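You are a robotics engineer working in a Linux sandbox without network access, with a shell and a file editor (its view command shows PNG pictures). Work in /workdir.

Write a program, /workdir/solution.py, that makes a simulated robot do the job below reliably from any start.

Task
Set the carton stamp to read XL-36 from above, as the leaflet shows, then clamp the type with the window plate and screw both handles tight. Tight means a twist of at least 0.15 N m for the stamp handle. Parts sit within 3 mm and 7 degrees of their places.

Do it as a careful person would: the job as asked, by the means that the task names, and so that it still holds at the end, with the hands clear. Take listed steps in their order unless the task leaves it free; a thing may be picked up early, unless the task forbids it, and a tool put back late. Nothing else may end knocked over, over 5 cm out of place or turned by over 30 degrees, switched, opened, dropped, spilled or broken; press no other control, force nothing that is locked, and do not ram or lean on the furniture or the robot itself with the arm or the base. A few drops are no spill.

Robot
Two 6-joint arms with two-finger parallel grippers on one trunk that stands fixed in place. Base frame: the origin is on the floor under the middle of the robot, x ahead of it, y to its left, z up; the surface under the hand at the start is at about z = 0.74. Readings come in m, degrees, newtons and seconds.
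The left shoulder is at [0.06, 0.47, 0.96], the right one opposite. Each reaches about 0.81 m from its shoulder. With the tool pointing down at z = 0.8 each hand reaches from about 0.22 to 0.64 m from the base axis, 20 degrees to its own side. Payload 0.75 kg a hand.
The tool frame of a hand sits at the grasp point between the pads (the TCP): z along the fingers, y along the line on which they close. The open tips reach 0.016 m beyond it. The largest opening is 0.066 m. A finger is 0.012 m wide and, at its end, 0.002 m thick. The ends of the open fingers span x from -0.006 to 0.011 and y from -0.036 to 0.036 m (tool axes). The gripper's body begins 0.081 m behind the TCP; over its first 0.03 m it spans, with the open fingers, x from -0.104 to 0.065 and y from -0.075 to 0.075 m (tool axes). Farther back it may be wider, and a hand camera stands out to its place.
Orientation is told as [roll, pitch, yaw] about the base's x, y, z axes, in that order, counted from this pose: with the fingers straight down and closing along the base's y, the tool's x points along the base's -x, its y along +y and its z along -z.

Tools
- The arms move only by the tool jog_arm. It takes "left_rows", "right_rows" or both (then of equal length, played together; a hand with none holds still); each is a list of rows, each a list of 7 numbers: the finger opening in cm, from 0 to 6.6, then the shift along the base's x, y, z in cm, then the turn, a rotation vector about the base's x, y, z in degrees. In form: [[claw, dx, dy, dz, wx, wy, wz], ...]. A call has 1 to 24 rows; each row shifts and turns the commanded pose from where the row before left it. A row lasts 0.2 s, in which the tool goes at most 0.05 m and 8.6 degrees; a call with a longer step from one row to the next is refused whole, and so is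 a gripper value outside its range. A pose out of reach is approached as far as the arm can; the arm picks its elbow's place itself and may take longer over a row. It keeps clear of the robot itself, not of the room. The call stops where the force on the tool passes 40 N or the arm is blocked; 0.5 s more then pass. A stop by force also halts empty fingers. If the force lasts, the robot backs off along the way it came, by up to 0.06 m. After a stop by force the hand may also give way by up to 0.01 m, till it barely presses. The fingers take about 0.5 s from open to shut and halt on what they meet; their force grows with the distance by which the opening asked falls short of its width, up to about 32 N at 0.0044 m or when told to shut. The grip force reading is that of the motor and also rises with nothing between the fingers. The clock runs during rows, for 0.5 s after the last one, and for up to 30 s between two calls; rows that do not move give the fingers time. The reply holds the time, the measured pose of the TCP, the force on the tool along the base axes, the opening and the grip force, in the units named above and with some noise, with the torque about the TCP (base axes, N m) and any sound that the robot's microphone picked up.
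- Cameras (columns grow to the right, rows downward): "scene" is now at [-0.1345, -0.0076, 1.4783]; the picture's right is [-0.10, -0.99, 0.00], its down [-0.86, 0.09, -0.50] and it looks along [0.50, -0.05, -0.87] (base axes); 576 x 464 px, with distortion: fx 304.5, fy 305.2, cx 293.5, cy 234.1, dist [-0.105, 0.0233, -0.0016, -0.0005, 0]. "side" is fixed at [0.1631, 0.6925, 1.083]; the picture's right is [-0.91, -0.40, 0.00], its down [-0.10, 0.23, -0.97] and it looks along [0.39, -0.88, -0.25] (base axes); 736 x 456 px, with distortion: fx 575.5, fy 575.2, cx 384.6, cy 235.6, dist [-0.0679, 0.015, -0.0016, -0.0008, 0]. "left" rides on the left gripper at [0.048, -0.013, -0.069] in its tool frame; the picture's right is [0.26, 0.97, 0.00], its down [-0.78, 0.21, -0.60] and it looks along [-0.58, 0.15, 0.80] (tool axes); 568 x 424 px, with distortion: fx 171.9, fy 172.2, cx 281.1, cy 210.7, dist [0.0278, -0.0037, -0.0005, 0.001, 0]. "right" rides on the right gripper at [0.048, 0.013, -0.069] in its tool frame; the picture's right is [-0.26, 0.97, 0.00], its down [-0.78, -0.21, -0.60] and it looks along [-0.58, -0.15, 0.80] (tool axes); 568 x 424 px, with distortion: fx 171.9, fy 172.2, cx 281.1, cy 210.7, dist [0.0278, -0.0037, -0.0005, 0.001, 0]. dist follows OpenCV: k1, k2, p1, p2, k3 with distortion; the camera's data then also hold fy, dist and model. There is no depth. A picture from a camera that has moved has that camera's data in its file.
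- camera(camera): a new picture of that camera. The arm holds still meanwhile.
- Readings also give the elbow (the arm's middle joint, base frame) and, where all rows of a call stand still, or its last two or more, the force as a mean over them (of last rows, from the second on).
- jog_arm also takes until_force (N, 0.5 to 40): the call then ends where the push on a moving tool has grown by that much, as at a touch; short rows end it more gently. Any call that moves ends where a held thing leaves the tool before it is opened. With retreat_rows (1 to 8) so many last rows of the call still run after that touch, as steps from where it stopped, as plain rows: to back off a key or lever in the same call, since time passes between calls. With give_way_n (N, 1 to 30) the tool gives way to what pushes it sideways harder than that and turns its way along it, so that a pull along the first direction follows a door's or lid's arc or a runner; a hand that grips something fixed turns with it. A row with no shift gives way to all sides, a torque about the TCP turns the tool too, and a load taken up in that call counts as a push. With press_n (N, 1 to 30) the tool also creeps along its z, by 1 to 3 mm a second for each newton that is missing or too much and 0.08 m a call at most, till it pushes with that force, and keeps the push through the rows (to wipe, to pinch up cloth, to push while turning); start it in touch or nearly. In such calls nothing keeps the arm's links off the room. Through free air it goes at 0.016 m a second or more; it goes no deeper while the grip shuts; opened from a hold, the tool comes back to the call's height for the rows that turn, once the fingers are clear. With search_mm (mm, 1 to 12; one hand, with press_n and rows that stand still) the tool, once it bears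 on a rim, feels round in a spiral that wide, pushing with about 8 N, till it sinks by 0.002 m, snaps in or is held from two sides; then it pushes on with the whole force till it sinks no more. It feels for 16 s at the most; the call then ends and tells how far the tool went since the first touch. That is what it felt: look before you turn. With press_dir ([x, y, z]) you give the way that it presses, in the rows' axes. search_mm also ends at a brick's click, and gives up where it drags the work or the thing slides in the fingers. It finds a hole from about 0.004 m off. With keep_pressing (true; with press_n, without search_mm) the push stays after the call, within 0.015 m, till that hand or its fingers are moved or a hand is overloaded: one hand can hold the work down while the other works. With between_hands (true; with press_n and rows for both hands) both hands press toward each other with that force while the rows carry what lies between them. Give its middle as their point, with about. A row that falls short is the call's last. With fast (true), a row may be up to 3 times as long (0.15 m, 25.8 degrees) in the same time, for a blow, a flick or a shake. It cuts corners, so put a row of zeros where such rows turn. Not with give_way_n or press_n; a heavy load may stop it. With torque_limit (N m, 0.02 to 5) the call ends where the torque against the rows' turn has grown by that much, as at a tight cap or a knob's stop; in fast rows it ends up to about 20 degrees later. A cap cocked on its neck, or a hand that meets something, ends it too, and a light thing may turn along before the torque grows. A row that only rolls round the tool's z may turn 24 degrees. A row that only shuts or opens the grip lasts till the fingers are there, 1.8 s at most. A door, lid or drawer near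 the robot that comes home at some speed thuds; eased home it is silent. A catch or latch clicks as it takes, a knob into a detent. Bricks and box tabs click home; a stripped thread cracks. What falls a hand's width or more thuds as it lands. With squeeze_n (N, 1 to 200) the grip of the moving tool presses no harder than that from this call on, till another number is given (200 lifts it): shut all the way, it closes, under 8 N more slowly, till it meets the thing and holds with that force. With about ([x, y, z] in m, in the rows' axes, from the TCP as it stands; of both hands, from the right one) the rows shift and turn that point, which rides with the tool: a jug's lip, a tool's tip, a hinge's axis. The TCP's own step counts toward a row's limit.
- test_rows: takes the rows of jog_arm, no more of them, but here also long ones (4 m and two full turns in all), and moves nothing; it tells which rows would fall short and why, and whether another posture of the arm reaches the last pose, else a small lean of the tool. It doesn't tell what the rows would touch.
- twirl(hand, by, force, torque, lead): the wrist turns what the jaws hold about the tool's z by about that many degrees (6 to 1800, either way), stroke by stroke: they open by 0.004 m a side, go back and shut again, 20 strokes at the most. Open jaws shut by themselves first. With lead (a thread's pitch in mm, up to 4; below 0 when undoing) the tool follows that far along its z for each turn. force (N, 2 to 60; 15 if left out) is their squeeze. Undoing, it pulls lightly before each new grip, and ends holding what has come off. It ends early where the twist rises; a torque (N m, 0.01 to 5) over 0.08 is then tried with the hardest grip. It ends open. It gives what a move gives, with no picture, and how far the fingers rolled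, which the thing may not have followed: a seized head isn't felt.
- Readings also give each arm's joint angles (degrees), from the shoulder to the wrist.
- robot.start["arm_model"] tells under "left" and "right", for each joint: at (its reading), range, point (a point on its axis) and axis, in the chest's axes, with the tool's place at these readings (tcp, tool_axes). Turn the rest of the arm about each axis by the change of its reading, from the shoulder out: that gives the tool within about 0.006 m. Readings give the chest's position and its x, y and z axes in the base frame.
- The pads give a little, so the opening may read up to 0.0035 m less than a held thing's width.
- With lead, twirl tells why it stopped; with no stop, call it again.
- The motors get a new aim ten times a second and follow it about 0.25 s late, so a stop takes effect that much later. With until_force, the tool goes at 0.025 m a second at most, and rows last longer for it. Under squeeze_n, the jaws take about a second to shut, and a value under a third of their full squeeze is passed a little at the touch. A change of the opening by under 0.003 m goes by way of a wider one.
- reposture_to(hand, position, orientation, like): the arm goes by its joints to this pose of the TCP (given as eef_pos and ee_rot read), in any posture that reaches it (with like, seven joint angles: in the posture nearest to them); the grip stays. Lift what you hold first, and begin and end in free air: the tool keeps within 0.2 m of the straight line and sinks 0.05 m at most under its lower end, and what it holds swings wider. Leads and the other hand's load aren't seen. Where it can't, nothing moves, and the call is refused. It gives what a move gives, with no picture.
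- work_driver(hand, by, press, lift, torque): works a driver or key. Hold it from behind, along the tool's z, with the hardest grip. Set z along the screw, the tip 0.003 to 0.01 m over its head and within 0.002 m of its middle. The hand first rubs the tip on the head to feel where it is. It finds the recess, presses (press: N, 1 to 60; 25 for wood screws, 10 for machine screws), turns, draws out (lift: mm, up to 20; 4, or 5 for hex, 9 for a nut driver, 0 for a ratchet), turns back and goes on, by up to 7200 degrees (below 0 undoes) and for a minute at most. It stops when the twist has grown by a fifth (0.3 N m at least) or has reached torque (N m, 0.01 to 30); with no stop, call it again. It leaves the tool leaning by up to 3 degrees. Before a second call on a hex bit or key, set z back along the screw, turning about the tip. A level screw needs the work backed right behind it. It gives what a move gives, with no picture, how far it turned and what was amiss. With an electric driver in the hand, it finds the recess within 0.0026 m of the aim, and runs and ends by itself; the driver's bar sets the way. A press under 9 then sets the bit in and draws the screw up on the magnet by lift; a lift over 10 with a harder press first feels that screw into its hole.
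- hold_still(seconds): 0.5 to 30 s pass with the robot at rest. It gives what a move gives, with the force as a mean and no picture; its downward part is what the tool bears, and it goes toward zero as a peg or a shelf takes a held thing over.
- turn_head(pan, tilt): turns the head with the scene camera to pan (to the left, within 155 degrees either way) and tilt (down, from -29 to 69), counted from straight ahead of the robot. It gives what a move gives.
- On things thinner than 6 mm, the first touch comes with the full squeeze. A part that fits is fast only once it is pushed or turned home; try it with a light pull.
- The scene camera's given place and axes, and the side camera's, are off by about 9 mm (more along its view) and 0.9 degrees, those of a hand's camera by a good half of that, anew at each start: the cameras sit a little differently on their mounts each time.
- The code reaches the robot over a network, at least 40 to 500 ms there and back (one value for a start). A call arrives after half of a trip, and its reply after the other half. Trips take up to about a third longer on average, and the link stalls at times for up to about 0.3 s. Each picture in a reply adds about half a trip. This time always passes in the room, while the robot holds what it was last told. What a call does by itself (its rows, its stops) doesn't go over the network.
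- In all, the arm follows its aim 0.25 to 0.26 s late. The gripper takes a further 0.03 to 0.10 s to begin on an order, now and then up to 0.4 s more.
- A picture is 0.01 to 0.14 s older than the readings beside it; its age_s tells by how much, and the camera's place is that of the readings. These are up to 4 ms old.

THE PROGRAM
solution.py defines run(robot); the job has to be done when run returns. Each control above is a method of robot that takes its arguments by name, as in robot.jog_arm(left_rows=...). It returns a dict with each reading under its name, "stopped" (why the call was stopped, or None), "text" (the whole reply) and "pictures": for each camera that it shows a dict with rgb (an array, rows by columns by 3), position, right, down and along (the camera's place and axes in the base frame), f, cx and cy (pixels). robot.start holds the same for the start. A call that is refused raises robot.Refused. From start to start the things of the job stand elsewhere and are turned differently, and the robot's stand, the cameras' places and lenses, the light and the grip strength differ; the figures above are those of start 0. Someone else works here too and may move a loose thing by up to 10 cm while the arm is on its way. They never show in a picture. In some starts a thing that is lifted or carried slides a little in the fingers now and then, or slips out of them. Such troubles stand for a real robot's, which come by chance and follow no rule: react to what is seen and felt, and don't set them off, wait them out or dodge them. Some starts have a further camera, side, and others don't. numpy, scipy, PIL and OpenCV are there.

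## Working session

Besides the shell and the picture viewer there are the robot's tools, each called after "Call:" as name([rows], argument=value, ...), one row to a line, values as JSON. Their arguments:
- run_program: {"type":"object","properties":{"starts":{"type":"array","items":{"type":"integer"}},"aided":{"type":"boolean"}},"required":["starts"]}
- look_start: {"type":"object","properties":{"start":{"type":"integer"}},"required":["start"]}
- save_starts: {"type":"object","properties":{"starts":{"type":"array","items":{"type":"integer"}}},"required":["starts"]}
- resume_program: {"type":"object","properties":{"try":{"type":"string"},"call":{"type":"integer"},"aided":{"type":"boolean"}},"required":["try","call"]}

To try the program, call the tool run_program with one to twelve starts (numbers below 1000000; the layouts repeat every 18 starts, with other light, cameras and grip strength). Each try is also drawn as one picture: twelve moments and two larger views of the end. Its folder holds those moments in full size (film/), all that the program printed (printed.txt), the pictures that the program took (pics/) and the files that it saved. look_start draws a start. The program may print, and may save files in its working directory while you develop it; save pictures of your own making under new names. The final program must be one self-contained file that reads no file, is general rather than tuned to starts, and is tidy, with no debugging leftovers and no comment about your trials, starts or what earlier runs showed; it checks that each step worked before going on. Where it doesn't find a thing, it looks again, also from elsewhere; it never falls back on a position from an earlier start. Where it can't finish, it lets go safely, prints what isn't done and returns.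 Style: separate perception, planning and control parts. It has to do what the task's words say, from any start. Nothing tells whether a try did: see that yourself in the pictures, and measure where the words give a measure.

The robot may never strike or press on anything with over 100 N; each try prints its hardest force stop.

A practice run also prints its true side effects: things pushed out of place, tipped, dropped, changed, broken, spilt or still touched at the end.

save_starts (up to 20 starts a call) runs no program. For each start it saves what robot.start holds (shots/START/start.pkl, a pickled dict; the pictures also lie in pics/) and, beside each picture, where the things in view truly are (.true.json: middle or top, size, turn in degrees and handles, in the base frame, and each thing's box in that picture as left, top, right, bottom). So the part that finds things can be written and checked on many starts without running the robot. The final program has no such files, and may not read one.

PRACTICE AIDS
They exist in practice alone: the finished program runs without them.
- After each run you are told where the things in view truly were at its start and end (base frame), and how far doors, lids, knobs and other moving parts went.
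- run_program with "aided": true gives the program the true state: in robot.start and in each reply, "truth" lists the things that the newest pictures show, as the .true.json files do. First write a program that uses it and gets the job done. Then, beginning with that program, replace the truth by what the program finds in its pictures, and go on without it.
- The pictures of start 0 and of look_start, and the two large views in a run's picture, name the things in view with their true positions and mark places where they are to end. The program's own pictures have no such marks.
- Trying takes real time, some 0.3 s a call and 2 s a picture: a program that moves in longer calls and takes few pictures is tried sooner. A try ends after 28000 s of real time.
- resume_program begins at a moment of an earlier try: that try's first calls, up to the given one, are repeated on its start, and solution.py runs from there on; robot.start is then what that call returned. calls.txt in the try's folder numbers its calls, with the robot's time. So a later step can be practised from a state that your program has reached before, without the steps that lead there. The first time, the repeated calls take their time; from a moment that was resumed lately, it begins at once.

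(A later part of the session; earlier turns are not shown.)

View /workdir/tmp/a.png

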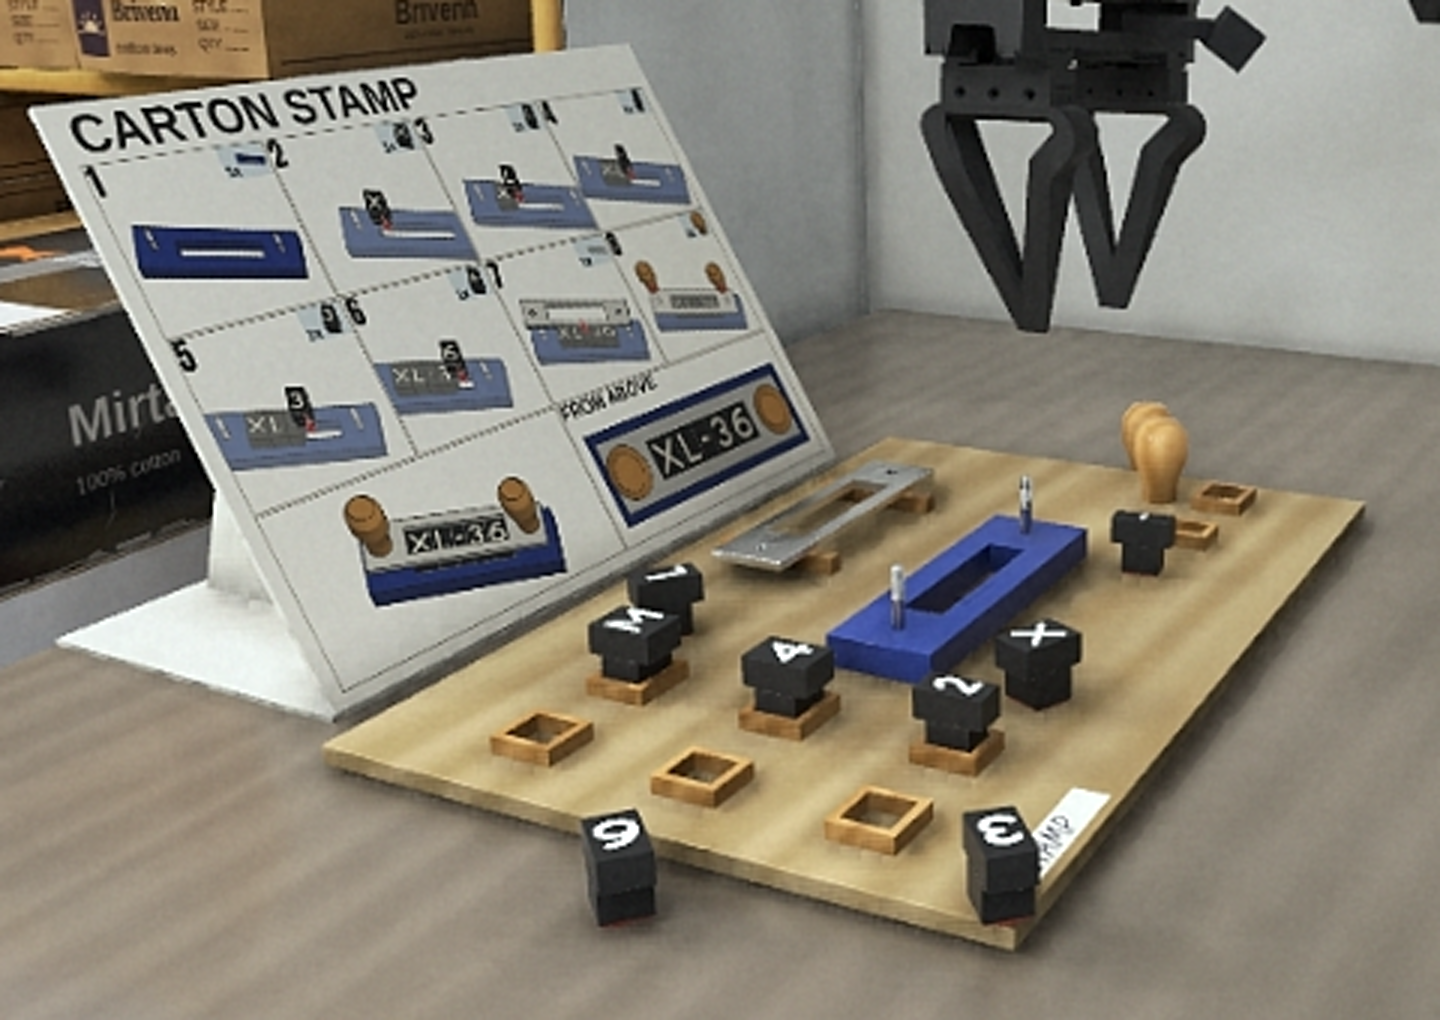

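View /workdir/tmp/b.png

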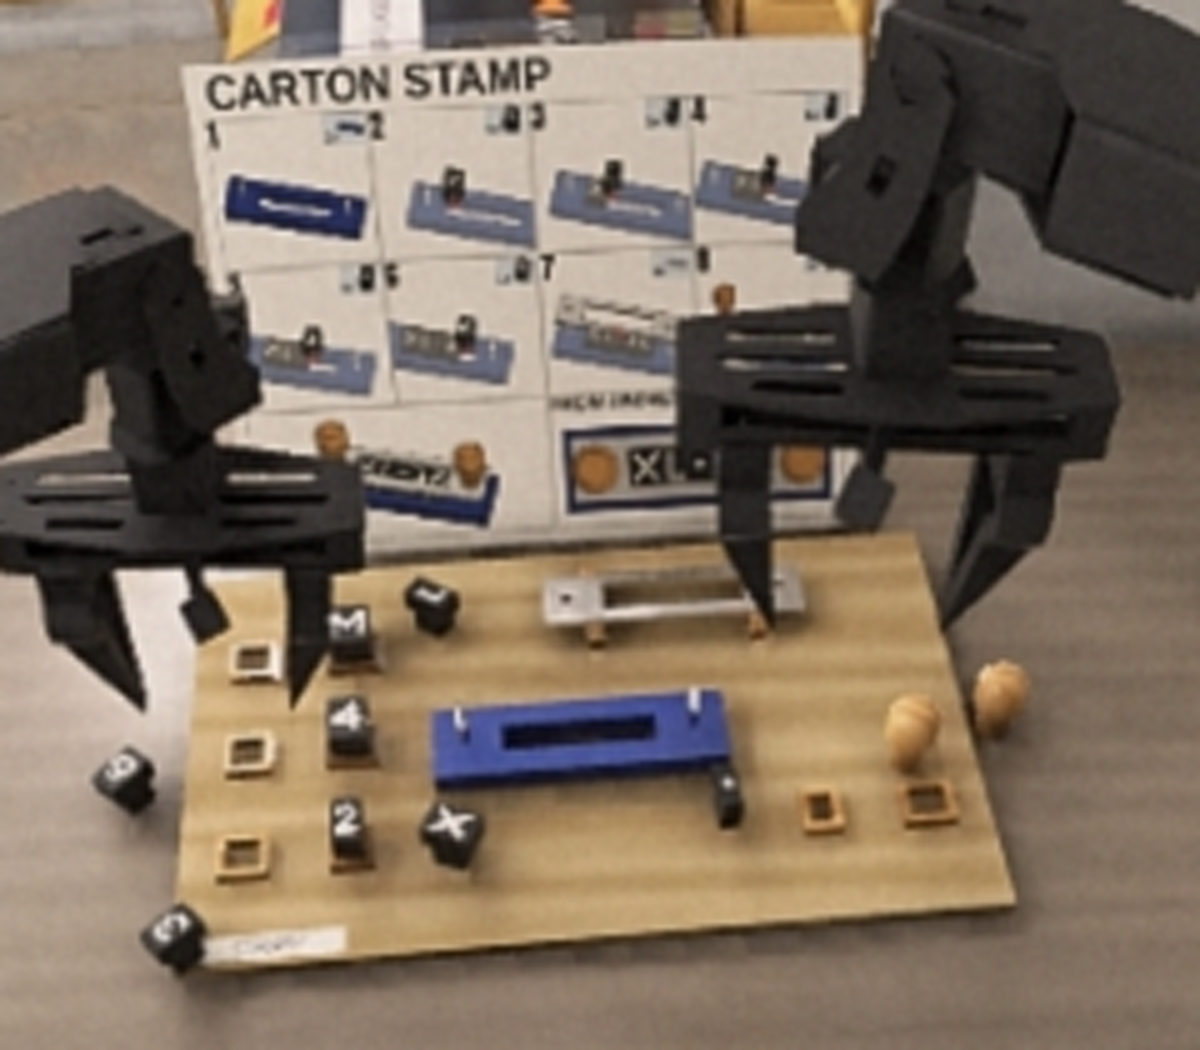

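```bash
cd /workdir; python3 -c "
import json,glob,pickle
for s in range(18):
    T={}
    for c in ['scene','left','right','side']:
        try: d=json.load(open(f'shots/{s}/pics/000_{c}.true.json'))
        except: continue
        for t in d['things']:
            T[(t['name'],tuple(t['centre']))]=t
    st=pickle.load(open(f'shots/{s}/start.pkl','rb'))
    print('START',s, st['head pan, tilt'], st['left_eef_pos'], st['right_eef_pos'], st['chest position'], [k for k in st['pictures']], st['pictures']['scene']['position'], st['pictures']['scene']['f'], st['pictures']['left']['f'], st['pictures']['left']['rgb'].shape)
    for k in sorted(T):
        t=T[k]; print('   %-18s'%t['name'],t['centre'],t['yaw'],t['tilt'],t['foot_top_z'], {a:b for a,b in t.items() if a not in ('name','centre','yaw','tilt','foot_top_z','box','size')} or '')
"
```

```text
START 0 [-6.0, 60.1] [0.3913, 0.1435, 0.9654] [0.3271, -0.1325, 1.0534] [-0.0001, -0.0, 0.9599] ['scene', 'right', 'left', 'side'] [-0.1345 -0.0076  1.4783] 304.5 171.9 (424, 568, 3)
   dash type          [0.459, -0.103, 0.767] 97.0 0 [0.751, 0.783] 
   figure four type   [0.535, 0.12, 0.767] -90.0 0 [0.751, 0.783] 
   figure six type    [0.519, 0.259, 0.756] 48.0 0 [0.74, 0.772] 
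   figure three type  [0.389, 0.217, 0.767] 41.0 0 [0.751, 0.783] 
   figure two type    [0.455, 0.12, 0.767] -90.0 0 [0.751, 0.783] 
   letter l type      [0.637, 0.067, 0.767] -38.0 0 [0.751, 0.783] 
   letter m type      [0.615, 0.12, 0.767] -90.0 0 [0.751, 0.783] 
   letter x type      [0.446, 0.059, 0.767] 155.0 0 [0.751, 0.783] 
   stamp board        [0.54, -0.02, 0.75] -90.0 0 [0.74, 0.761] 
   stamp frame        [0.52, -0.02, 0.775] -90.0 0 [0.751, 0.8] 
   stamp handle       [0.493, -0.22, 0.775] 104.0 0 [0.751, 0.8] 
   stamp handle       [0.525, -0.284, 0.764] -86.0 0 [0.74, 0.789] 
   window plate       [0.64, -0.09, 0.763] -90.0 0 [0.761, 0.766] 
START 1 [-2.1, 47.4] [0.2787, 0.0762, 1.0846] [0.369, -0.1946, 1.014] [-0.0001, -0.0, 0.9602] ['scene', 'right', 'left', 'side'] [-0.119  -0.0032  1.4963] 279.2 171.9 (424, 568, 3)
   dash type          [0.389, -0.121, 0.767] -47.0 0 [0.751, 0.783] 
   figure four type   [0.535, 0.07, 0.767] -90.0 0 [0.751, 0.783] 
   figure six type    [0.409, 0.173, 0.767] 100.0 0 [0.751, 0.783] 
   figure three type  [0.46, 0.225, 0.756] -32.0 0 [0.74, 0.772] 
   figure two type    [0.455, 0.07, 0.767] -90.0 0 [0.751, 0.783] 
   letter l type      [0.647, 0.207, 0.756] -127.0 0 [0.74, 0.772] 
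   letter m type      [0.615, 0.07, 0.767] -90.0 0 [0.751, 0.783] 
   letter x type      [0.4, -0.032, 0.767] 131.0 0 [0.751, 0.783] 
   stamp board        [0.54, -0.07, 0.75] -90.0 0 [0.74, 0.761] 
   stamp frame        [0.52, -0.07, 0.775] -90.0 0 [0.751, 0.8] 
   stamp handle       [0.292, -0.239, 0.755] -16.0 78 [0.731, 0.779] 
   stamp handle       [0.577, -0.222, 0.775] 111.0 0 [0.751, 0.8] 
   window plate       [0.64, -0.14, 0.763] -90.0 0 [0.761, 0.766] 
START 2 [-19.2, 60.6] [0.3314, 0.1201, 1.0309] [0.2604, -0.1254, 1.0864] [0.0001, 0.0001, 0.9599] ['scene', 'right', 'left', 'side'] [-0.1387 -0.0238  1.4778] 279.1 171.9 (424, 568, 3)
   dash type          [0.357, -0.116, 0.756] -45.0 0 [0.74, 0.772] 
   figure four type   [0.535, 0.02, 0.767] -90.0 0 [0.751, 0.783] 
   figure six type    [0.385, 0.15, 0.756] -85.0 0 [0.74, 0.772] 
   figure three type  [0.658, 0.15, 0.756] 171.0 0 [0.74, 0.772] 
   figure two type    [0.455, 0.02, 0.767] -90.0 0 [0.751, 0.783] 
   letter l type      [0.415, -0.145, 0.767] 13.0 0 [0.751, 0.783] 
   letter m type      [0.615, 0.02, 0.767] -90.0 0 [0.751, 0.783] 
   letter x type      [0.389, -0.068, 0.767] 73.0 0 [0.751, 0.783] 
   stamp board        [0.54, -0.12, 0.75] -90.0 0 [0.74, 0.761] 
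   stamp frame        [0.52, -0.12, 0.775] -90.0 0 [0.751, 0.8] 
   stamp handle       [0.383, 0.009, 0.775] 72.0 0 [0.751, 0.8] 
   stamp handle       [0.393, -0.235, 0.775] -10.0 0 [0.751, 0.8] 
   window plate       [0.64, -0.19, 0.763] -90.0 0 [0.761, 0.766] 
START 3 [-25.5, 44.7] [0.288, 0.0022, 1.0486] [0.3334, -0.3506, 1.0245] [-0.0001, 0.0002, 0.9602] ['scene', 'right', 'left', 'side'] [-0.1252 -0.039   1.5005] 271.0 171.9 (424, 568, 3)
   dash type          [0.444, -0.289, 0.767] -84.0 0 [0.751, 0.783] 
   figure four type   [0.535, 0.02, 0.767] -90.0 0 [0.751, 0.783] 
   figure six type    [0.469, 0.154, 0.756] 143.0 0 [0.74, 0.772] 
   figure three type  [0.677, -0.064, 0.767] 77.0 0 [0.751, 0.783] 
   figure two type    [0.455, 0.02, 0.767] -90.0 0 [0.751, 0.783] 
   letter l type      [0.389, -0.074, 0.767] -51.0 0 [0.751, 0.783] 
   letter m type      [0.615, 0.02, 0.767] -90.0 0 [0.751, 0.783] 
   letter x type      [0.573, -0.419, 0.756] 123.0 0 [0.74, 0.772] 
   stamp board        [0.54, -0.12, 0.75] -90.0 0 [0.74, 0.761] 
   stamp frame        [0.52, -0.12, 0.775] -90.0 0 [0.751, 0.8] 
   stamp handle       [0.393, -0.323, 0.775] -4.0 0 [0.751, 0.8] 
   stamp handle       [0.408, -0.481, 0.755] -32.0 78 [0.728, 0.782] 
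   window plate       [0.64, -0.19, 0.763] -90.0 0 [0.761, 0.766] 
START 4 [-6.6, 46.6] [0.3497, 0.0399, 1.0208] [0.4548, -0.3654, 1.0414] [-0.0002, -0.0, 0.96] ['scene', 'right', 'left', 'side'] [-0.1188 -0.0102  1.4975] 301.7 171.9 (424, 568, 3)
   dash type          [0.528, -0.182, 0.767] 112.0 0 [0.751, 0.783] 
   figure four type   [0.535, 0.12, 0.767] -90.0 0 [0.751, 0.783] 
   figure six type    [0.414, 0.047, 0.767] -83.0 0 [0.751, 0.783] 
   figure three type  [0.361, 0.217, 0.756] -159.0 0 [0.74, 0.772] 
   figure two type    [0.455, 0.12, 0.767] -90.0 0 [0.751, 0.783] 
   letter l type      [0.42, -0.081, 0.767] 45.0 0 [0.751, 0.783] 
   letter m type      [0.615, 0.12, 0.767] -90.0 0 [0.751, 0.783] 
   letter x type      [0.421, -0.261, 0.767] -139.0 0 [0.751, 0.783] 
   stamp board        [0.54, -0.02, 0.75] -90.0 0 [0.74, 0.761] 
   stamp frame        [0.52, -0.02, 0.775] -90.0 0 [0.751, 0.8] 
   stamp handle       [0.483, -0.309, 0.764] -154.0 0 [0.74, 0.789] 
   stamp handle       [0.63, -0.253, 0.775] -160.0 0 [0.751, 0.8] 
   window plate       [0.64, -0.09, 0.763] -90.0 0 [0.761, 0.766] 
START 5 [-3.6, 42.0] [0.283, 0.0558, 1.0532] [0.3882, -0.364, 1.0491] [0.0002, 0.0001, 0.96] ['scene', 'right', 'left', 'side'] [-0.1141 -0.0059  1.5047] 265.0 171.9 (424, 568, 3)
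   dash type          [0.467, -0.316, 0.746] 37.0 90 [0.74, 0.753] 
   figure four type   [0.535, 0.12, 0.767] -90.0 0 [0.751, 0.783] 
   figure six type    [0.41, 0.058, 0.767] 68.0 0 [0.751, 0.783] 
   figure three type  [0.397, 0.138, 0.767] -105.0 0 [0.751, 0.783] 
   figure two type    [0.455, 0.12, 0.767] -90.0 0 [0.751, 0.783] 
   letter l type      [0.47, 0.242, 0.756] -50.0 0 [0.74, 0.772] 
   letter m type      [0.615, 0.12, 0.767] -90.0 0 [0.751, 0.783] 
   letter x type      [0.427, -0.112, 0.767] -63.0 0 [0.751, 0.783] 
   stamp board        [0.54, -0.02, 0.75] -90.0 0 [0.74, 0.761] 
   stamp frame        [0.52, -0.02, 0.775] -90.0 0 [0.751, 0.8] 
   stamp handle       [0.365, -0.121, 0.764] 25.0 0 [0.74, 0.789] 
   stamp handle       [0.539, -0.255, 0.775] 134.0 0 [0.751, 0.8] 
   window plate       [0.64, -0.09, 0.763] -90.0 0 [0.761, 0.766] 
START 6 [5.6, 49.3] [0.2713, 0.0988, 1.0831] [0.378, -0.175, 0.9978] [-0.0001, -0.0001, 0.9599] ['scene', 'right', 'left', 'side'] [-0.1215  0.0084  1.4934] 316.9 171.9 (424, 568, 3)
   dash type          [0.495, -0.28, 0.756] -93.0 0 [0.74, 0.772] 
   figure four type   [0.535, 0.12, 0.767] -90.0 0 [0.751, 0.783] 
   figure six type    [0.403, 0.096, 0.767] 35.0 0 [0.751, 0.783] 
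   figure three type  [0.366, 0.222, 0.756] 89.0 0 [0.74, 0.772] 
   figure two type    [0.455, 0.12, 0.767] -90.0 0 [0.751, 0.783] 
   letter l type      [0.591, 0.275, 0.756] -175.0 0 [0.74, 0.772] 
   letter m type      [0.615, 0.12, 0.767] -90.0 0 [0.751, 0.783] 
   letter x type      [0.582, -0.024, 0.767] 140.0 0 [0.751, 0.783] 
   stamp board        [0.54, -0.02, 0.75] -90.0 0 [0.74, 0.761] 
   stamp frame        [0.52, -0.02, 0.775] -90.0 0 [0.751, 0.8] 
   stamp handle       [0.362, -0.238, 0.764] -4.0 0 [0.74, 0.789] 
   stamp handle       [0.399, -0.054, 0.775] -159.0 0 [0.751, 0.8] 
   window plate       [0.64, -0.09, 0.763] -90.0 0 [0.761, 0.766] 
START 7 [-9.9, 44.5] [0.3474, 0.0544, 0.9648] [0.417, -0.3339, 1.0727] [-0.0, 0.0001, 0.9601] ['scene', 'right', 'left', 'side'] [-0.1175 -0.0157  1.5008] 341.2 171.9 (424, 568, 3)
   dash type          [0.623, -0.355, 0.746] -9.0 90 [0.74, 0.753] 
   figure four type   [0.535, 0.07, 0.767] -90.0 0 [0.751, 0.783] 
   figure six type    [0.386, 0.042, 0.767] -141.0 0 [0.751, 0.783] 
   figure three type  [0.486, 0.226, 0.756] 115.0 0 [0.74, 0.772] 
   figure two type    [0.455, 0.07, 0.767] -90.0 0 [0.751, 0.783] 
   letter l type      [0.356, -0.084, 0.756] -123.0 0 [0.74, 0.772] 
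   letter m type      [0.615, 0.07, 0.767] -90.0 0 [0.751, 0.783] 
   letter x type      [0.587, -0.139, 0.767] -35.0 0 [0.751, 0.783] 
   stamp board        [0.54, -0.07, 0.75] -90.0 0 [0.74, 0.761] 
   stamp frame        [0.52, -0.07, 0.775] -90.0 0 [0.751, 0.8] 
   stamp handle       [0.254, -0.329, 0.755] 109.0 78 [0.731, 0.779] 
   stamp handle       [0.419, -0.17, 0.775] 161.0 0 [0.751, 0.8] 
   window plate       [0.64, -0.14, 0.763] -90.0 0 [0.761, 0.766] 
START 8 [-13.9, 56.1] [0.2703, 0.1014, 1.0648] [0.3993, -0.2554, 1.0411] [-0.0001, -0.0001, 0.96] ['scene', 'right', 'left', 'side'] [-0.1313 -0.0187  1.4837] 256.0 171.9 (424, 568, 3)
   dash type          [0.394, -0.217, 0.767] 135.0 0 [0.751, 0.783] 
   figure four type   [0.535, 0.12, 0.767] -90.0 0 [0.751, 0.783] 
   figure six type    [0.576, 0.198, 0.767] 120.0 0 [0.751, 0.783] 
   figure three type  [0.666, 0.04, 0.767] 170.0 0 [0.751, 0.783] 
   figure two type    [0.455, 0.12, 0.767] -90.0 0 [0.751, 0.783] 
   letter l type      [0.647, 0.268, 0.749] 173.0 90 [0.74, 0.758] 
   letter x type      [0.345, -0.116, 0.754] -109.0 68 [0.733, 0.775] 
   stamp board        [0.54, -0.02, 0.75] -90.0 0 [0.74, 0.761] 
   stamp frame        [0.52, -0.02, 0.775] -90.0 0 [0.751, 0.8] 
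   stamp handle       [0.429, 0.01, 0.775] -40.0 0 [0.751, 0.8] 
   stamp handle       [0.44, -0.286, 0.764] 55.0 0 [0.74, 0.789] 
   window plate       [0.64, -0.09, 0.763] -90.0 0 [0.761, 0.766] 
START 9 [-14.0, 46.2] [0.3474, 0.0576, 0.9648] [0.4045, -0.2267, 0.9962] [0.0, -0.0, 0.96] ['scene', 'right', 'left', 'side'] [-0.1204 -0.0217  1.4982] 287.0 171.9 (424, 568, 3)
   dash type          [0.444, -0.284, 0.756] -158.0 0 [0.74, 0.772] 
   figure four type   [0.535, 0.12, 0.767] -90.0 0 [0.751, 0.783] 
   figure six type    [0.405, 0.245, 0.756] 157.0 0 [0.74, 0.772] 
   figure three type  [0.552, 0.223, 0.767] -147.0 0 [0.751, 0.783] 
   figure two type    [0.455, 0.12, 0.767] -90.0 0 [0.751, 0.783] 
   letter l type      [0.641, 0.053, 0.767] -176.0 0 [0.751, 0.783] 
   letter m type      [0.615, 0.12, 0.767] -90.0 0 [0.751, 0.783] 
   letter x type      [0.502, -0.18, 0.767] -14.0 0 [0.751, 0.783] 
   stamp board        [0.54, -0.02, 0.75] -90.0 0 [0.74, 0.761] 
   stamp frame        [0.52, -0.02, 0.775] -90.0 0 [0.751, 0.8] 
   stamp handle       [0.389, -0.098, 0.775] 121.0 0 [0.751, 0.8] 
   stamp handle       [0.426, -0.177, 0.775] -32.0 0 [0.751, 0.8] 
   window plate       [0.64, -0.09, 0.763] -90.0 0 [0.761, 0.766] 
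START 10 [-11.6, 53.3] [0.3451, 0.0687, 1.0159] [0.3609, -0.2088, 1.0346] [0.0, 0.0, 0.9599] ['scene', 'right', 'left', 'side'] [-0.1272 -0.0163  1.4875] 280.7 171.9 (424, 568, 3)
   dash type          [0.62, 0.051, 0.767] -6.0 0 [0.751, 0.783] 
   figure four type   [0.535, 0.12, 0.767] -90.0 0 [0.751, 0.783] 
   figure six type    [0.421, -0.079, 0.767] -62.0 0 [0.751, 0.783] 
   figure three type  [0.458, 0.026, 0.767] -47.0 0 [0.751, 0.783] 
   figure two type    [0.455, 0.12, 0.767] -90.0 0 [0.751, 0.783] 
   letter l type      [0.456, 0.272, 0.749] 22.0 90 [0.74, 0.758] 
   letter m type      [0.615, 0.12, 0.767] -90.0 0 [0.751, 0.783] 
   letter x type      [0.39, -0.16, 0.767] 85.0 0 [0.751, 0.783] 
   stamp board        [0.54, -0.02, 0.75] -90.0 0 [0.74, 0.761] 
   stamp frame        [0.52, -0.02, 0.775] -90.0 0 [0.751, 0.8] 
   stamp handle       [0.472, -0.316, 0.764] -30.0 0 [0.74, 0.789] 
   stamp handle       [0.574, -0.291, 0.764] 68.0 0 [0.74, 0.789] 
   window plate       [0.64, -0.09, 0.763] -90.0 0 [0.761, 0.766] 
START 11 [4.4, 52.6] [0.344, 0.0766, 0.9654] [0.3773, -0.1772, 1.0009] [0.0001, 0.0001, 0.9601] ['scene', 'right', 'left', 'side'] [-0.125   0.0064  1.4885] 274.6 171.9 (424, 568, 3)
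   dash type          [0.365, 0.069, 0.756] -93.0 0 [0.74, 0.772] 
   figure four type   [0.535, 0.12, 0.767] -90.0 0 [0.751, 0.783] 
   figure six type    [0.412, 0.172, 0.767] -136.0 0 [0.751, 0.783] 
   figure three type  [0.557, 0.222, 0.767] -68.0 0 [0.751, 0.783] 
   figure two type    [0.455, 0.12, 0.767] -90.0 0 [0.751, 0.783] 
   letter l type      [0.471, 0.216, 0.767] 72.0 0 [0.751, 0.783] 
   letter m type      [0.615, 0.12, 0.767] -90.0 0 [0.751, 0.783] 
   letter x type      [0.481, -0.25, 0.767] 61.0 0 [0.751, 0.783] 
   stamp board        [0.54, -0.02, 0.75] -90.0 0 [0.74, 0.761] 
   stamp frame        [0.52, -0.02, 0.775] -90.0 0 [0.751, 0.8] 
   stamp handle       [0.366, -0.217, 0.764] -6.0 0 [0.74, 0.789] 
   stamp handle       [0.427, -0.061, 0.775] 157.0 0 [0.751, 0.8] 
   window plate       [0.64, -0.09, 0.763] -90.0 0 [0.761, 0.766] 
START 12 [-16.0, 58.7] [0.3339, 0.1142, 1.0416] [0.3236, -0.1409, 1.0069] [0.0, 0.0001, 0.9599] ['scene', 'right', 'left', 'side'] [-0.1352 -0.0207  1.4801] 284.3 171.9 (424, 568, 3)
   dash type          [0.555, -0.14, 0.767] -139.0 0 [0.751, 0.783] 
   figure four type   [0.535, 0.12, 0.767] -90.0 0 [0.751, 0.783] 
   figure six type    [0.442, 0.249, 0.756] 93.0 0 [0.74, 0.772] 
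   figure three type  [0.383, 0.061, 0.767] 178.0 0 [0.751, 0.783] 
   figure two type    [0.455, 0.12, 0.767] -90.0 0 [0.751, 0.783] 
   letter l type      [0.449, -0.04, 0.767] 103.0 0 [0.751, 0.783] 
   letter m type      [0.615, 0.12, 0.767] -90.0 0 [0.751, 0.783] 
   letter x type      [0.365, -0.121, 0.756] 149.0 0 [0.74, 0.772] 
   stamp board        [0.54, -0.02, 0.75] -90.0 0 [0.74, 0.761] 
   stamp frame        [0.52, -0.02, 0.775] -90.0 0 [0.751, 0.8] 
   stamp handle       [0.425, 0.01, 0.775] 78.0 0 [0.751, 0.8] 
   stamp handle       [0.582, -0.382, 0.755] 28.0 78 [0.73, 0.781] 
   window plate       [0.64, -0.09, 0.763] -90.0 0 [0.761, 0.766] 
START 13 [1.9, 46.6] [0.3432, 0.0778, 0.9648] [0.3556, -0.2187, 1.0607] [0.0, 0.0001, 0.96] ['scene', 'right', 'left', 'side'] [-0.1183  0.003   1.4975] 319.1 171.9 (424, 568, 3)
   dash type          [0.577, -0.309, 0.767] 59.0 0 [0.751, 0.783] 
   figure four type   [0.535, 0.07, 0.767] -90.0 0 [0.751, 0.783] 
   figure six type    [0.389, 0.076, 0.767] -55.0 0 [0.751, 0.783] 
   figure three type  [0.363, 0.135, 0.756] -105.0 0 [0.74, 0.772] 
   figure two type    [0.455, 0.07, 0.767] -90.0 0 [0.751, 0.783] 
   letter l type      [0.42, 0.205, 0.756] 28.0 0 [0.74, 0.772] 
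   letter m type      [0.615, 0.07, 0.767] -90.0 0 [0.751, 0.783] 
   letter x type      [0.35, -0.172, 0.754] 114.0 68 [0.733, 0.775] 
   stamp board        [0.54, -0.07, 0.75] -90.0 0 [0.74, 0.761] 
   stamp frame        [0.52, -0.07, 0.775] -90.0 0 [0.751, 0.8] 
   stamp handle       [0.424, -0.026, 0.775] -14.0 0 [0.751, 0.8] 
   stamp handle       [0.44, -0.163, 0.775] -72.0 0 [0.751, 0.8] 
   window plate       [0.64, -0.14, 0.763] -90.0 0 [0.761, 0.766] 
START 14 [-4.2, 46.3] [0.3188, 0.1522, 1.0616] [0.3133, -0.1633, 1.0658] [0.0001, -0.0001, 0.9599] ['scene', 'right', 'left', 'side'] [-0.1181 -0.0064  1.498 ] 338.5 171.9 (424, 568, 3)
   dash type          [0.415, -0.059, 0.767] -126.0 0 [0.751, 0.783] 
   figure four type   [0.535, 0.12, 0.767] -90.0 0 [0.751, 0.783] 
   figure six type    [0.463, 0.255, 0.754] 172.0 68 [0.733, 0.775] 
   figure three type  [0.359, 0.103, 0.756] -86.0 0 [0.74, 0.772] 
   figure two type    [0.455, 0.12, 0.767] -90.0 0 [0.751, 0.783] 
   letter l type      [0.608, 0.059, 0.767] -93.0 0 [0.751, 0.783] 
   letter m type      [0.615, 0.12, 0.767] -90.0 0 [0.751, 0.783] 
   letter x type      [0.516, -0.313, 0.756] 90.0 0 [0.74, 0.772] 
   stamp board        [0.54, -0.02, 0.75] -90.0 0 [0.74, 0.761] 
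   stamp frame        [0.52, -0.02, 0.775] -90.0 0 [0.751, 0.8] 
   stamp handle       [0.39, -0.293, 0.764] 124.0 0 [0.74, 0.789] 
   stamp handle       [0.461, 0.05, 0.775] -87.0 0 [0.751, 0.8] 
   window plate       [0.64, -0.09, 0.763] -90.0 0 [0.761, 0.766] 
START 15 [-11.4, 57.9] [0.3391, 0.0979, 1.0375] [0.3573, -0.2883, 1.082] [-0.0, -0.0, 0.9601] ['scene', 'right', 'left', 'side'] [-0.1326 -0.015   1.4813] 288.9 171.9 (424, 568, 3)
   dash type          [0.476, -0.312, 0.756] -111.0 0 [0.74, 0.772] 
   figure four type   [0.535, 0.12, 0.767] -90.0 0 [0.751, 0.783] 
   figure six type    [0.486, 0.214, 0.767] -161.0 0 [0.751, 0.783] 
   figure three type  [0.58, -0.034, 0.767] 168.0 0 [0.751, 0.783] 
   figure two type    [0.455, 0.12, 0.767] -90.0 0 [0.751, 0.783] 
   letter l type      [0.684, 0.25, 0.756] 6.0 0 [0.74, 0.772] 
   letter m type      [0.615, 0.12, 0.767] -90.0 0 [0.751, 0.783] 
   letter x type      [0.517, -0.262, 0.767] 116.0 0 [0.751, 0.783] 
   stamp board        [0.54, -0.02, 0.75] -90.0 0 [0.74, 0.761] 
   stamp frame        [0.52, -0.02, 0.775] -90.0 0 [0.751, 0.8] 
   stamp handle       [0.262, -0.113, 0.755] 86.0 90 [0.736, 0.775] 
   stamp handle       [0.383, -0.23, 0.775] -33.0 0 [0.751, 0.8] 
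   window plate       [0.64, -0.09, 0.763] -90.0 0 [0.761, 0.766] 
START 16 [3.4, 60.1] [0.3427, 0.0834, 0.9975] [0.3842, -0.1606, 0.9656] [-0.0, 0.0, 0.96] ['scene', 'right', 'left', 'side'] [-0.1342  0.0043  1.4784] 308.1 171.9 (424, 568, 3)
   dash type          [0.575, -0.276, 0.756] 68.0 0 [0.74, 0.772] 
   figure four type   [0.535, 0.12, 0.767] -90.0 0 [0.751, 0.783] 
   figure six type    [0.424, 0.24, 0.756] 93.0 0 [0.74, 0.772] 
   figure three type  [0.56, 0.278, 0.756] 178.0 0 [0.74, 0.772] 
   figure two type    [0.455, 0.12, 0.767] -90.0 0 [0.751, 0.783] 
   letter l type      [0.588, 0.06, 0.767] -114.0 0 [0.751, 0.783] 
   letter m type      [0.615, 0.12, 0.767] -90.0 0 [0.751, 0.783] 
   letter x type      [0.419, -0.081, 0.767] 77.0 0 [0.751, 0.783] 
   stamp board        [0.54, -0.02, 0.75] -90.0 0 [0.74, 0.761] 
   stamp frame        [0.52, -0.02, 0.775] -90.0 0 [0.751, 0.8] 
   stamp handle       [0.418, -0.029, 0.775] 139.0 0 [0.751, 0.8] 
   stamp handle       [0.519, -0.32, 0.764] -166.0 0 [0.74, 0.789] 
   window plate       [0.64, -0.09, 0.763] -90.0 0 [0.761, 0.766] 
START 17 [-6.0, 59.4] [0.3381, 0.1, 1.0329] [0.3649, -0.2017, 1.0132] [0.0, -0.0001, 0.9599] ['scene', 'right', 'left', 'side'] [-0.1335 -0.0077  1.4794] 288.0 171.9 (424, 568, 3)
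   dash type          [0.406, -0.207, 0.767] 70.0 0 [0.751, 0.783] 
   figure four type   [0.535, 0.07, 0.767] -90.0 0 [0.751, 0.783] 
   figure six type    [0.718, 0.203, 0.754] 129.0 68 [0.733, 0.775] 
   figure three type  [0.488, 0.21, 0.756] -58.0 0 [0.74, 0.772] 
   figure two type    [0.455, 0.07, 0.767] -90.0 0 [0.751, 0.783] 
   letter l type      [0.386, 0.153, 0.767] -34.0 0 [0.751, 0.783] 
   letter m type      [0.615, 0.07, 0.767] -90.0 0 [0.751, 0.783] 
   letter x type      [0.469, -0.238, 0.767] -105.0 0 [0.751, 0.783] 
   stamp board        [0.54, -0.07, 0.75] -90.0 0 [0.74, 0.761] 
   stamp frame        [0.52, -0.07, 0.775] -90.0 0 [0.751, 0.8] 
   stamp handle       [0.361, -0.037, 0.764] -124.0 0 [0.74, 0.789] 
   stamp handle       [0.547, -0.371, 0.764] -100.0 0 [0.74, 0.789] 
   window plate       [0.64, -0.14, 0.763] -90.0 0 [0.761, 0.766] 
```

```bash
cd /workdir; python3 -c "
import cv2,numpy as np
for k in range(2):
    ims=[cv2.resize(cv2.imread(f'shots/{s}/pics/000_scene.png'),(576,464)) for s in range(9*k,9*k+9)]
    cv2.imwrite(f'tmp/m{k}.png',np.vstack([np.hstack(ims[i*3:i*3+3]) for i in range(3)]))
"
```

```text
(no output)
```

View /workdir/tmp/m0.png

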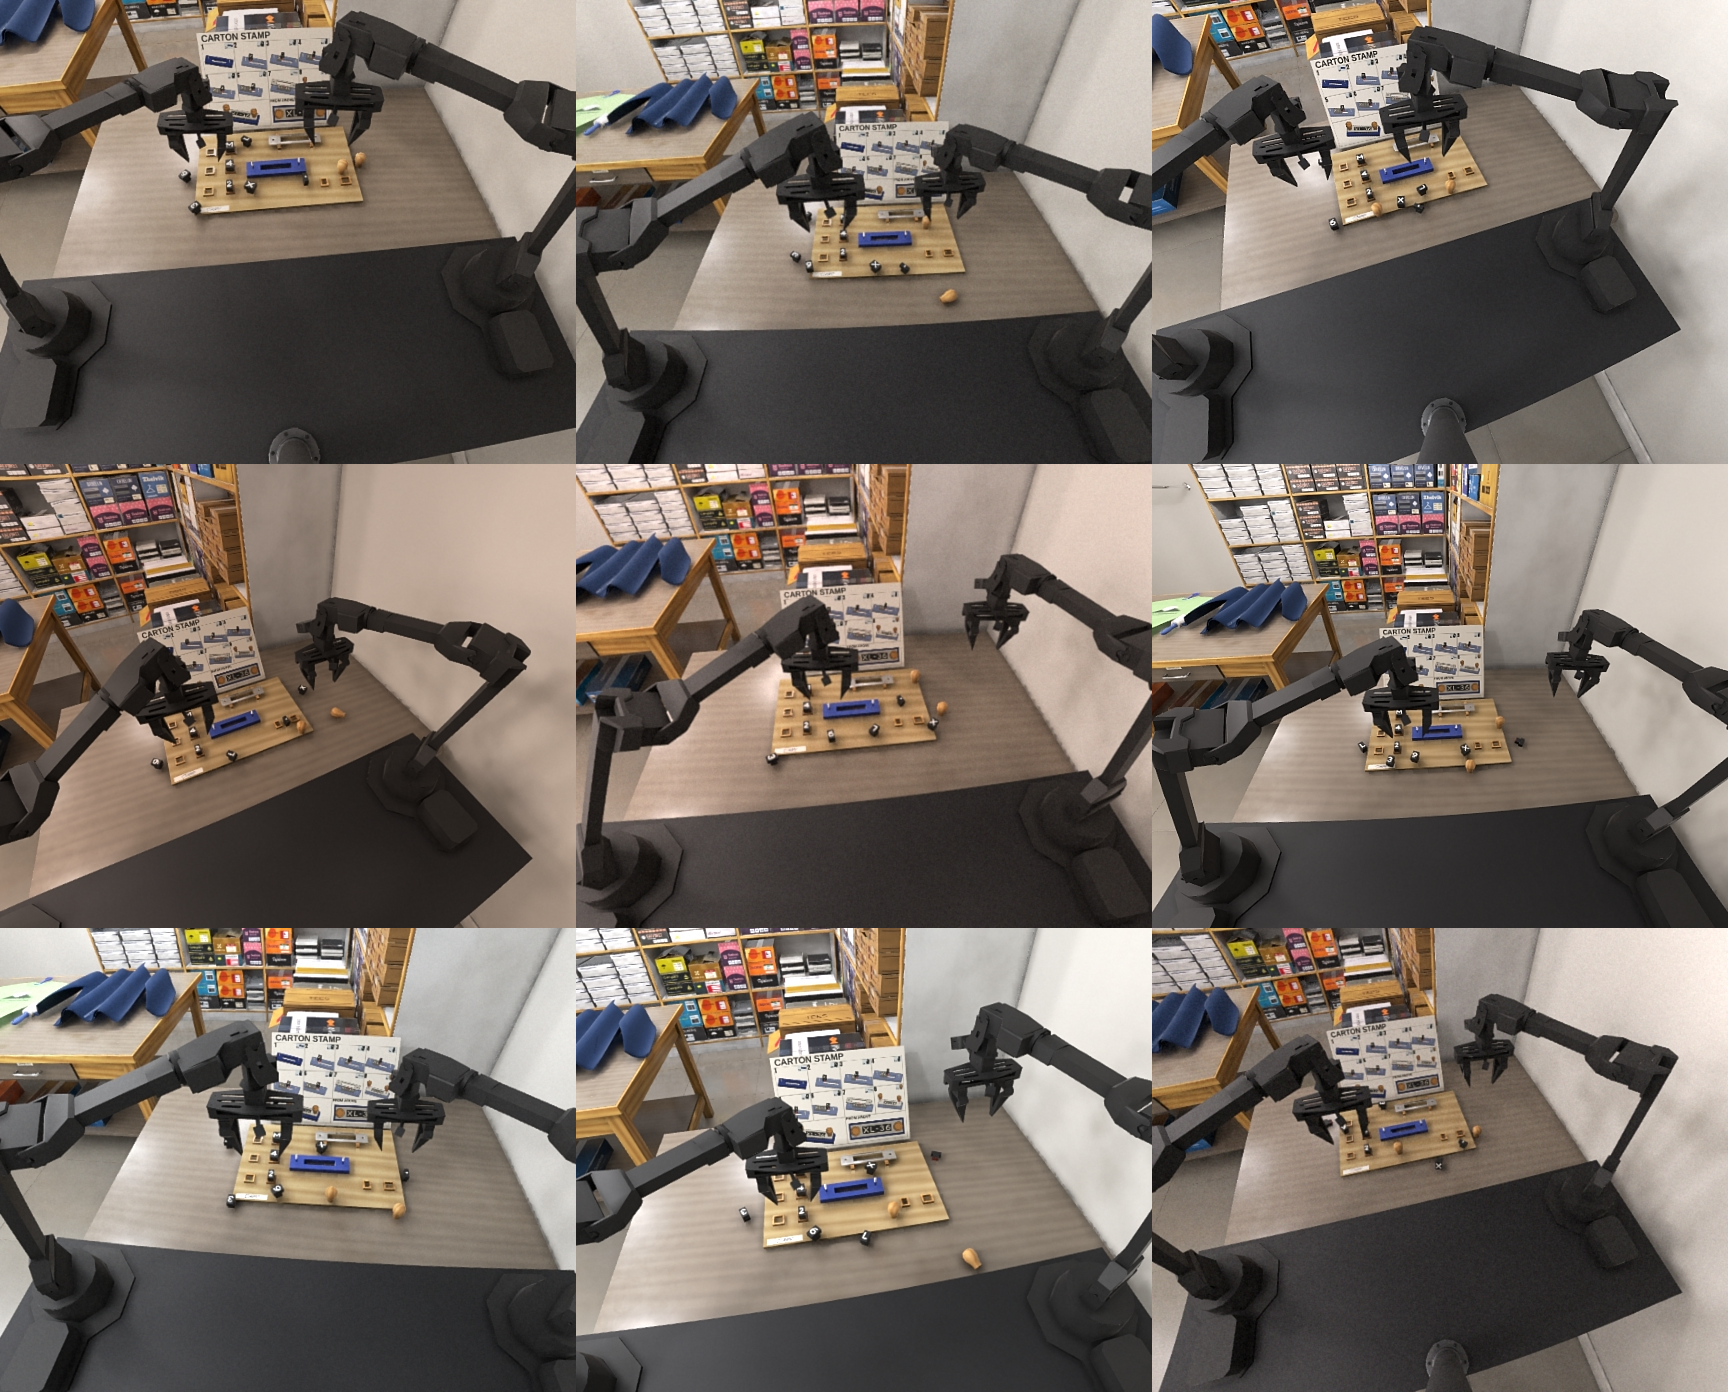

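View /workdir/tmp/m1.png

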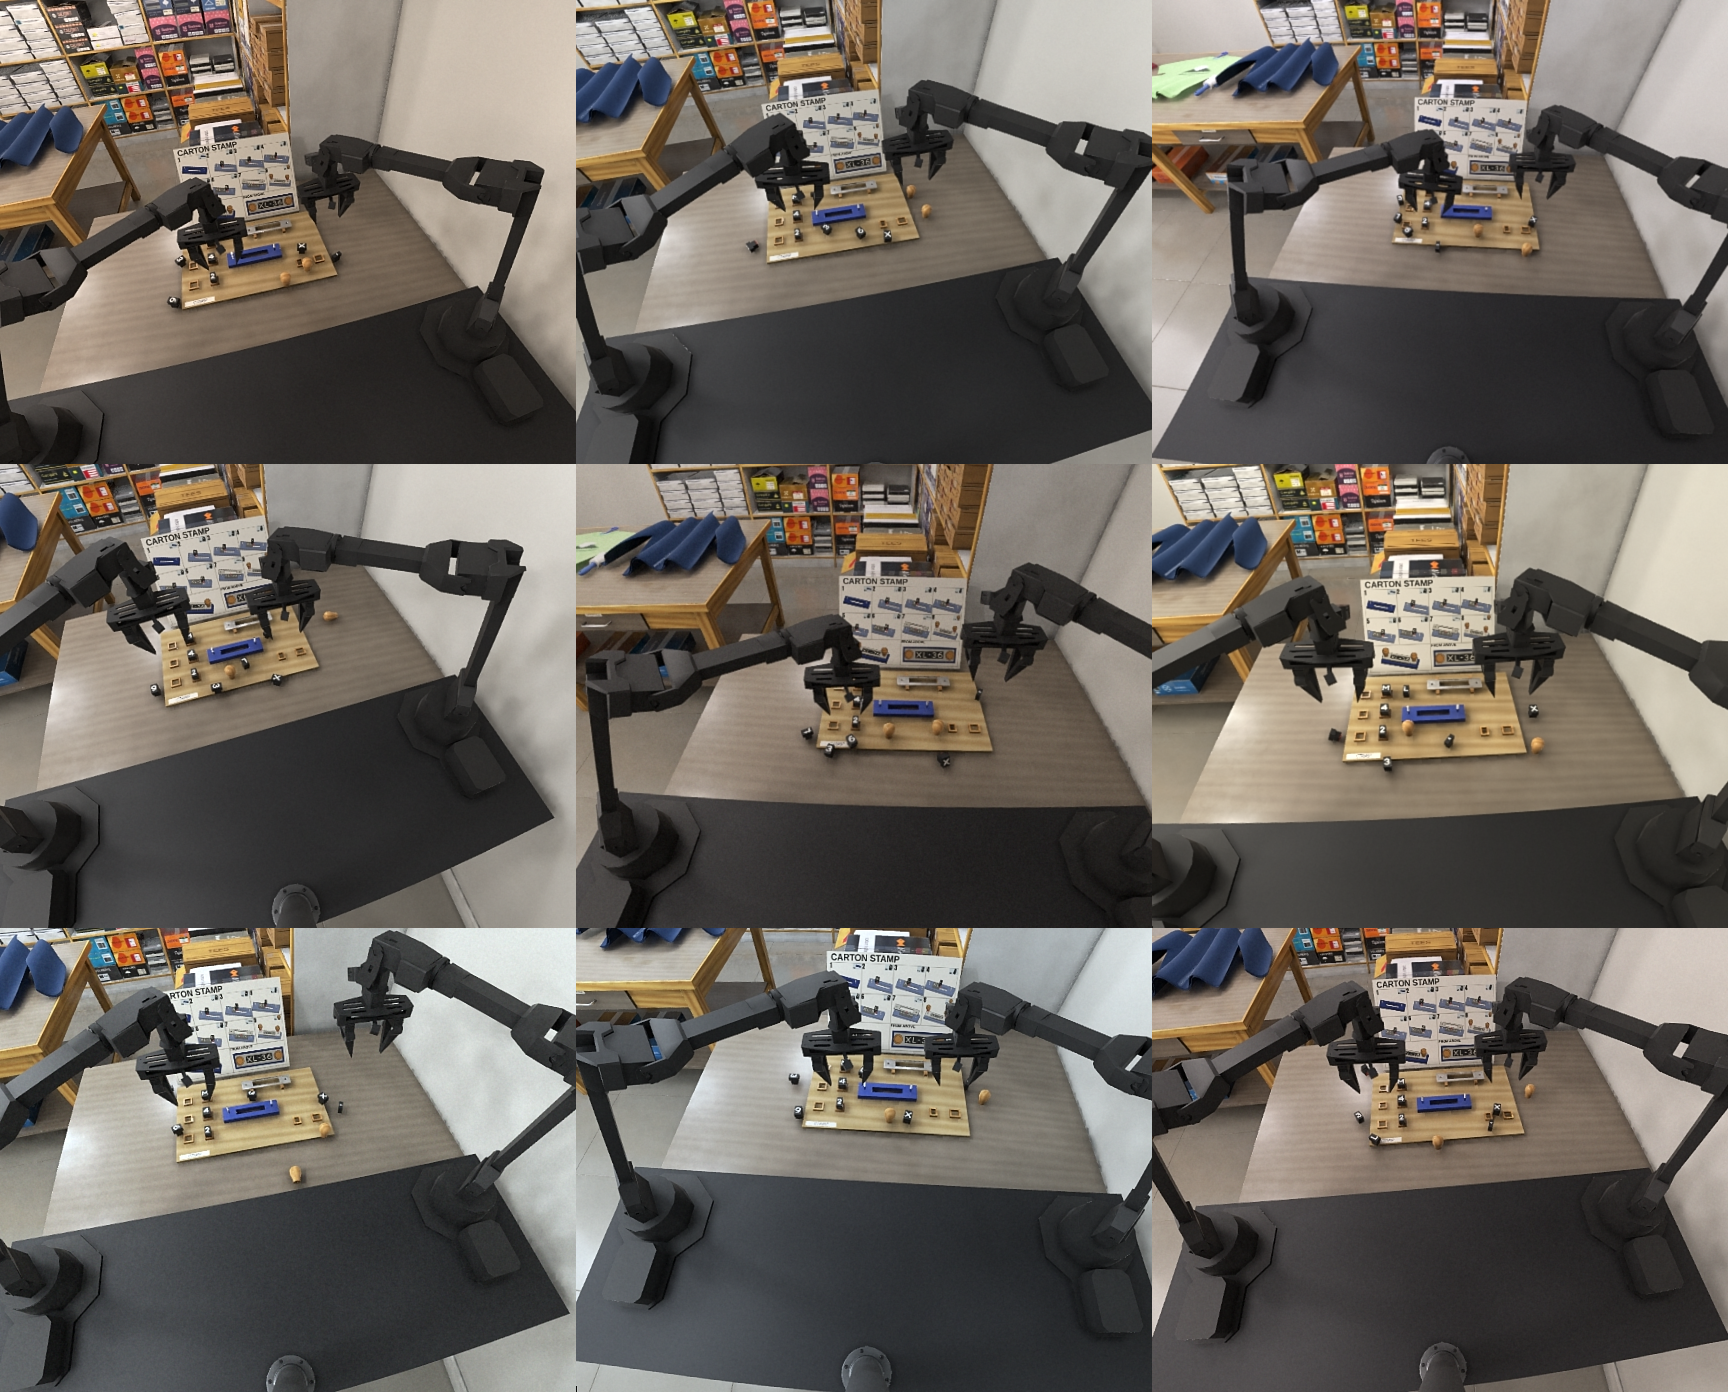

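```bash
cd /workdir; cat > solution.py <<'EOF'
import numpy as np, os, time, sys, pickle
from scipy.spatial.transform import Rotation as Rot
def run(robot):
    print(os.getcwd(), sys.version, os.listdir('.'), os.path.exists('/workdir/tmp'), os.cpu_count())
    print([a for a in dir(robot) if not a.startswith('__')])
    s=robot.start
    print(s.get('truth'))
    def show(r):
        print({k:v for k,v in r.items() if k not in('pictures','text','truth','arm_model')}, list(r.get('pictures',{})))
    def go(hand,p,rpy,r,claw=6.6):
        p0=np.array(r[hand+'_eef_pos']); R0=Rot.from_euler('xyz',r[hand+'_ee_rot'],degrees=True)
        R1=Rot.from_euler('xyz',rpy,degrees=True)
        d=np.array(p)-p0; w=(R1*R0.inv()).as_rotvec(degrees=True)
        n=int(max(1,np.ceil(np.linalg.norm(d)/0.03),np.ceil(np.linalg.norm(w)/8)))
        rows=[[claw,*(d*100/n),*(w/n)] for i in range(n)]
        t=time.time()
        r=robot.jog_arm(**{hand+'_rows':[[float(x) for x in q] for q in rows]})
        print('GO',hand,p,rpy,'real',time.time()-t); show(r)
        return r
    r=go('right',[0.35,-0.35,1.0],[0,0,0],s)
    print(r['text'])
    r=go('left',[0.45,-0.02,0.90],[0,0,0],r)
    t=time.time(); c=robot.camera(camera='left'); print('cam',time.time()-t); show(c); print(c['text'])
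    r=go('left',[0.50,-0.02,0.84],[0,0,0],r)
    c=robot.camera(camera='left')
    r=go('left',[0.62,-0.02,0.90],[0,-25,0],r)
    c=robot.camera(camera='left')
    r=go('left',[0.62,-0.09,0.82],[0,0,0],r)
    c=robot.camera(camera='left')
    r=go('left',[0.50,0.12,0.83],[0,0,0],r)
    c=robot.camera(camera='left')
    r=go('left',[0.50,0.12,0.83],[0,0,0],r,0)
    c=robot.camera(camera='left')
    r=robot.hold_still(seconds=1); show(r)
    print(robot.test_rows(left_rows=[[6.6,30,0,0,0,0,0]]))
    pickle.dump(r,open('x.pkl','wb'))
EOF
```

```text
(no output)
```

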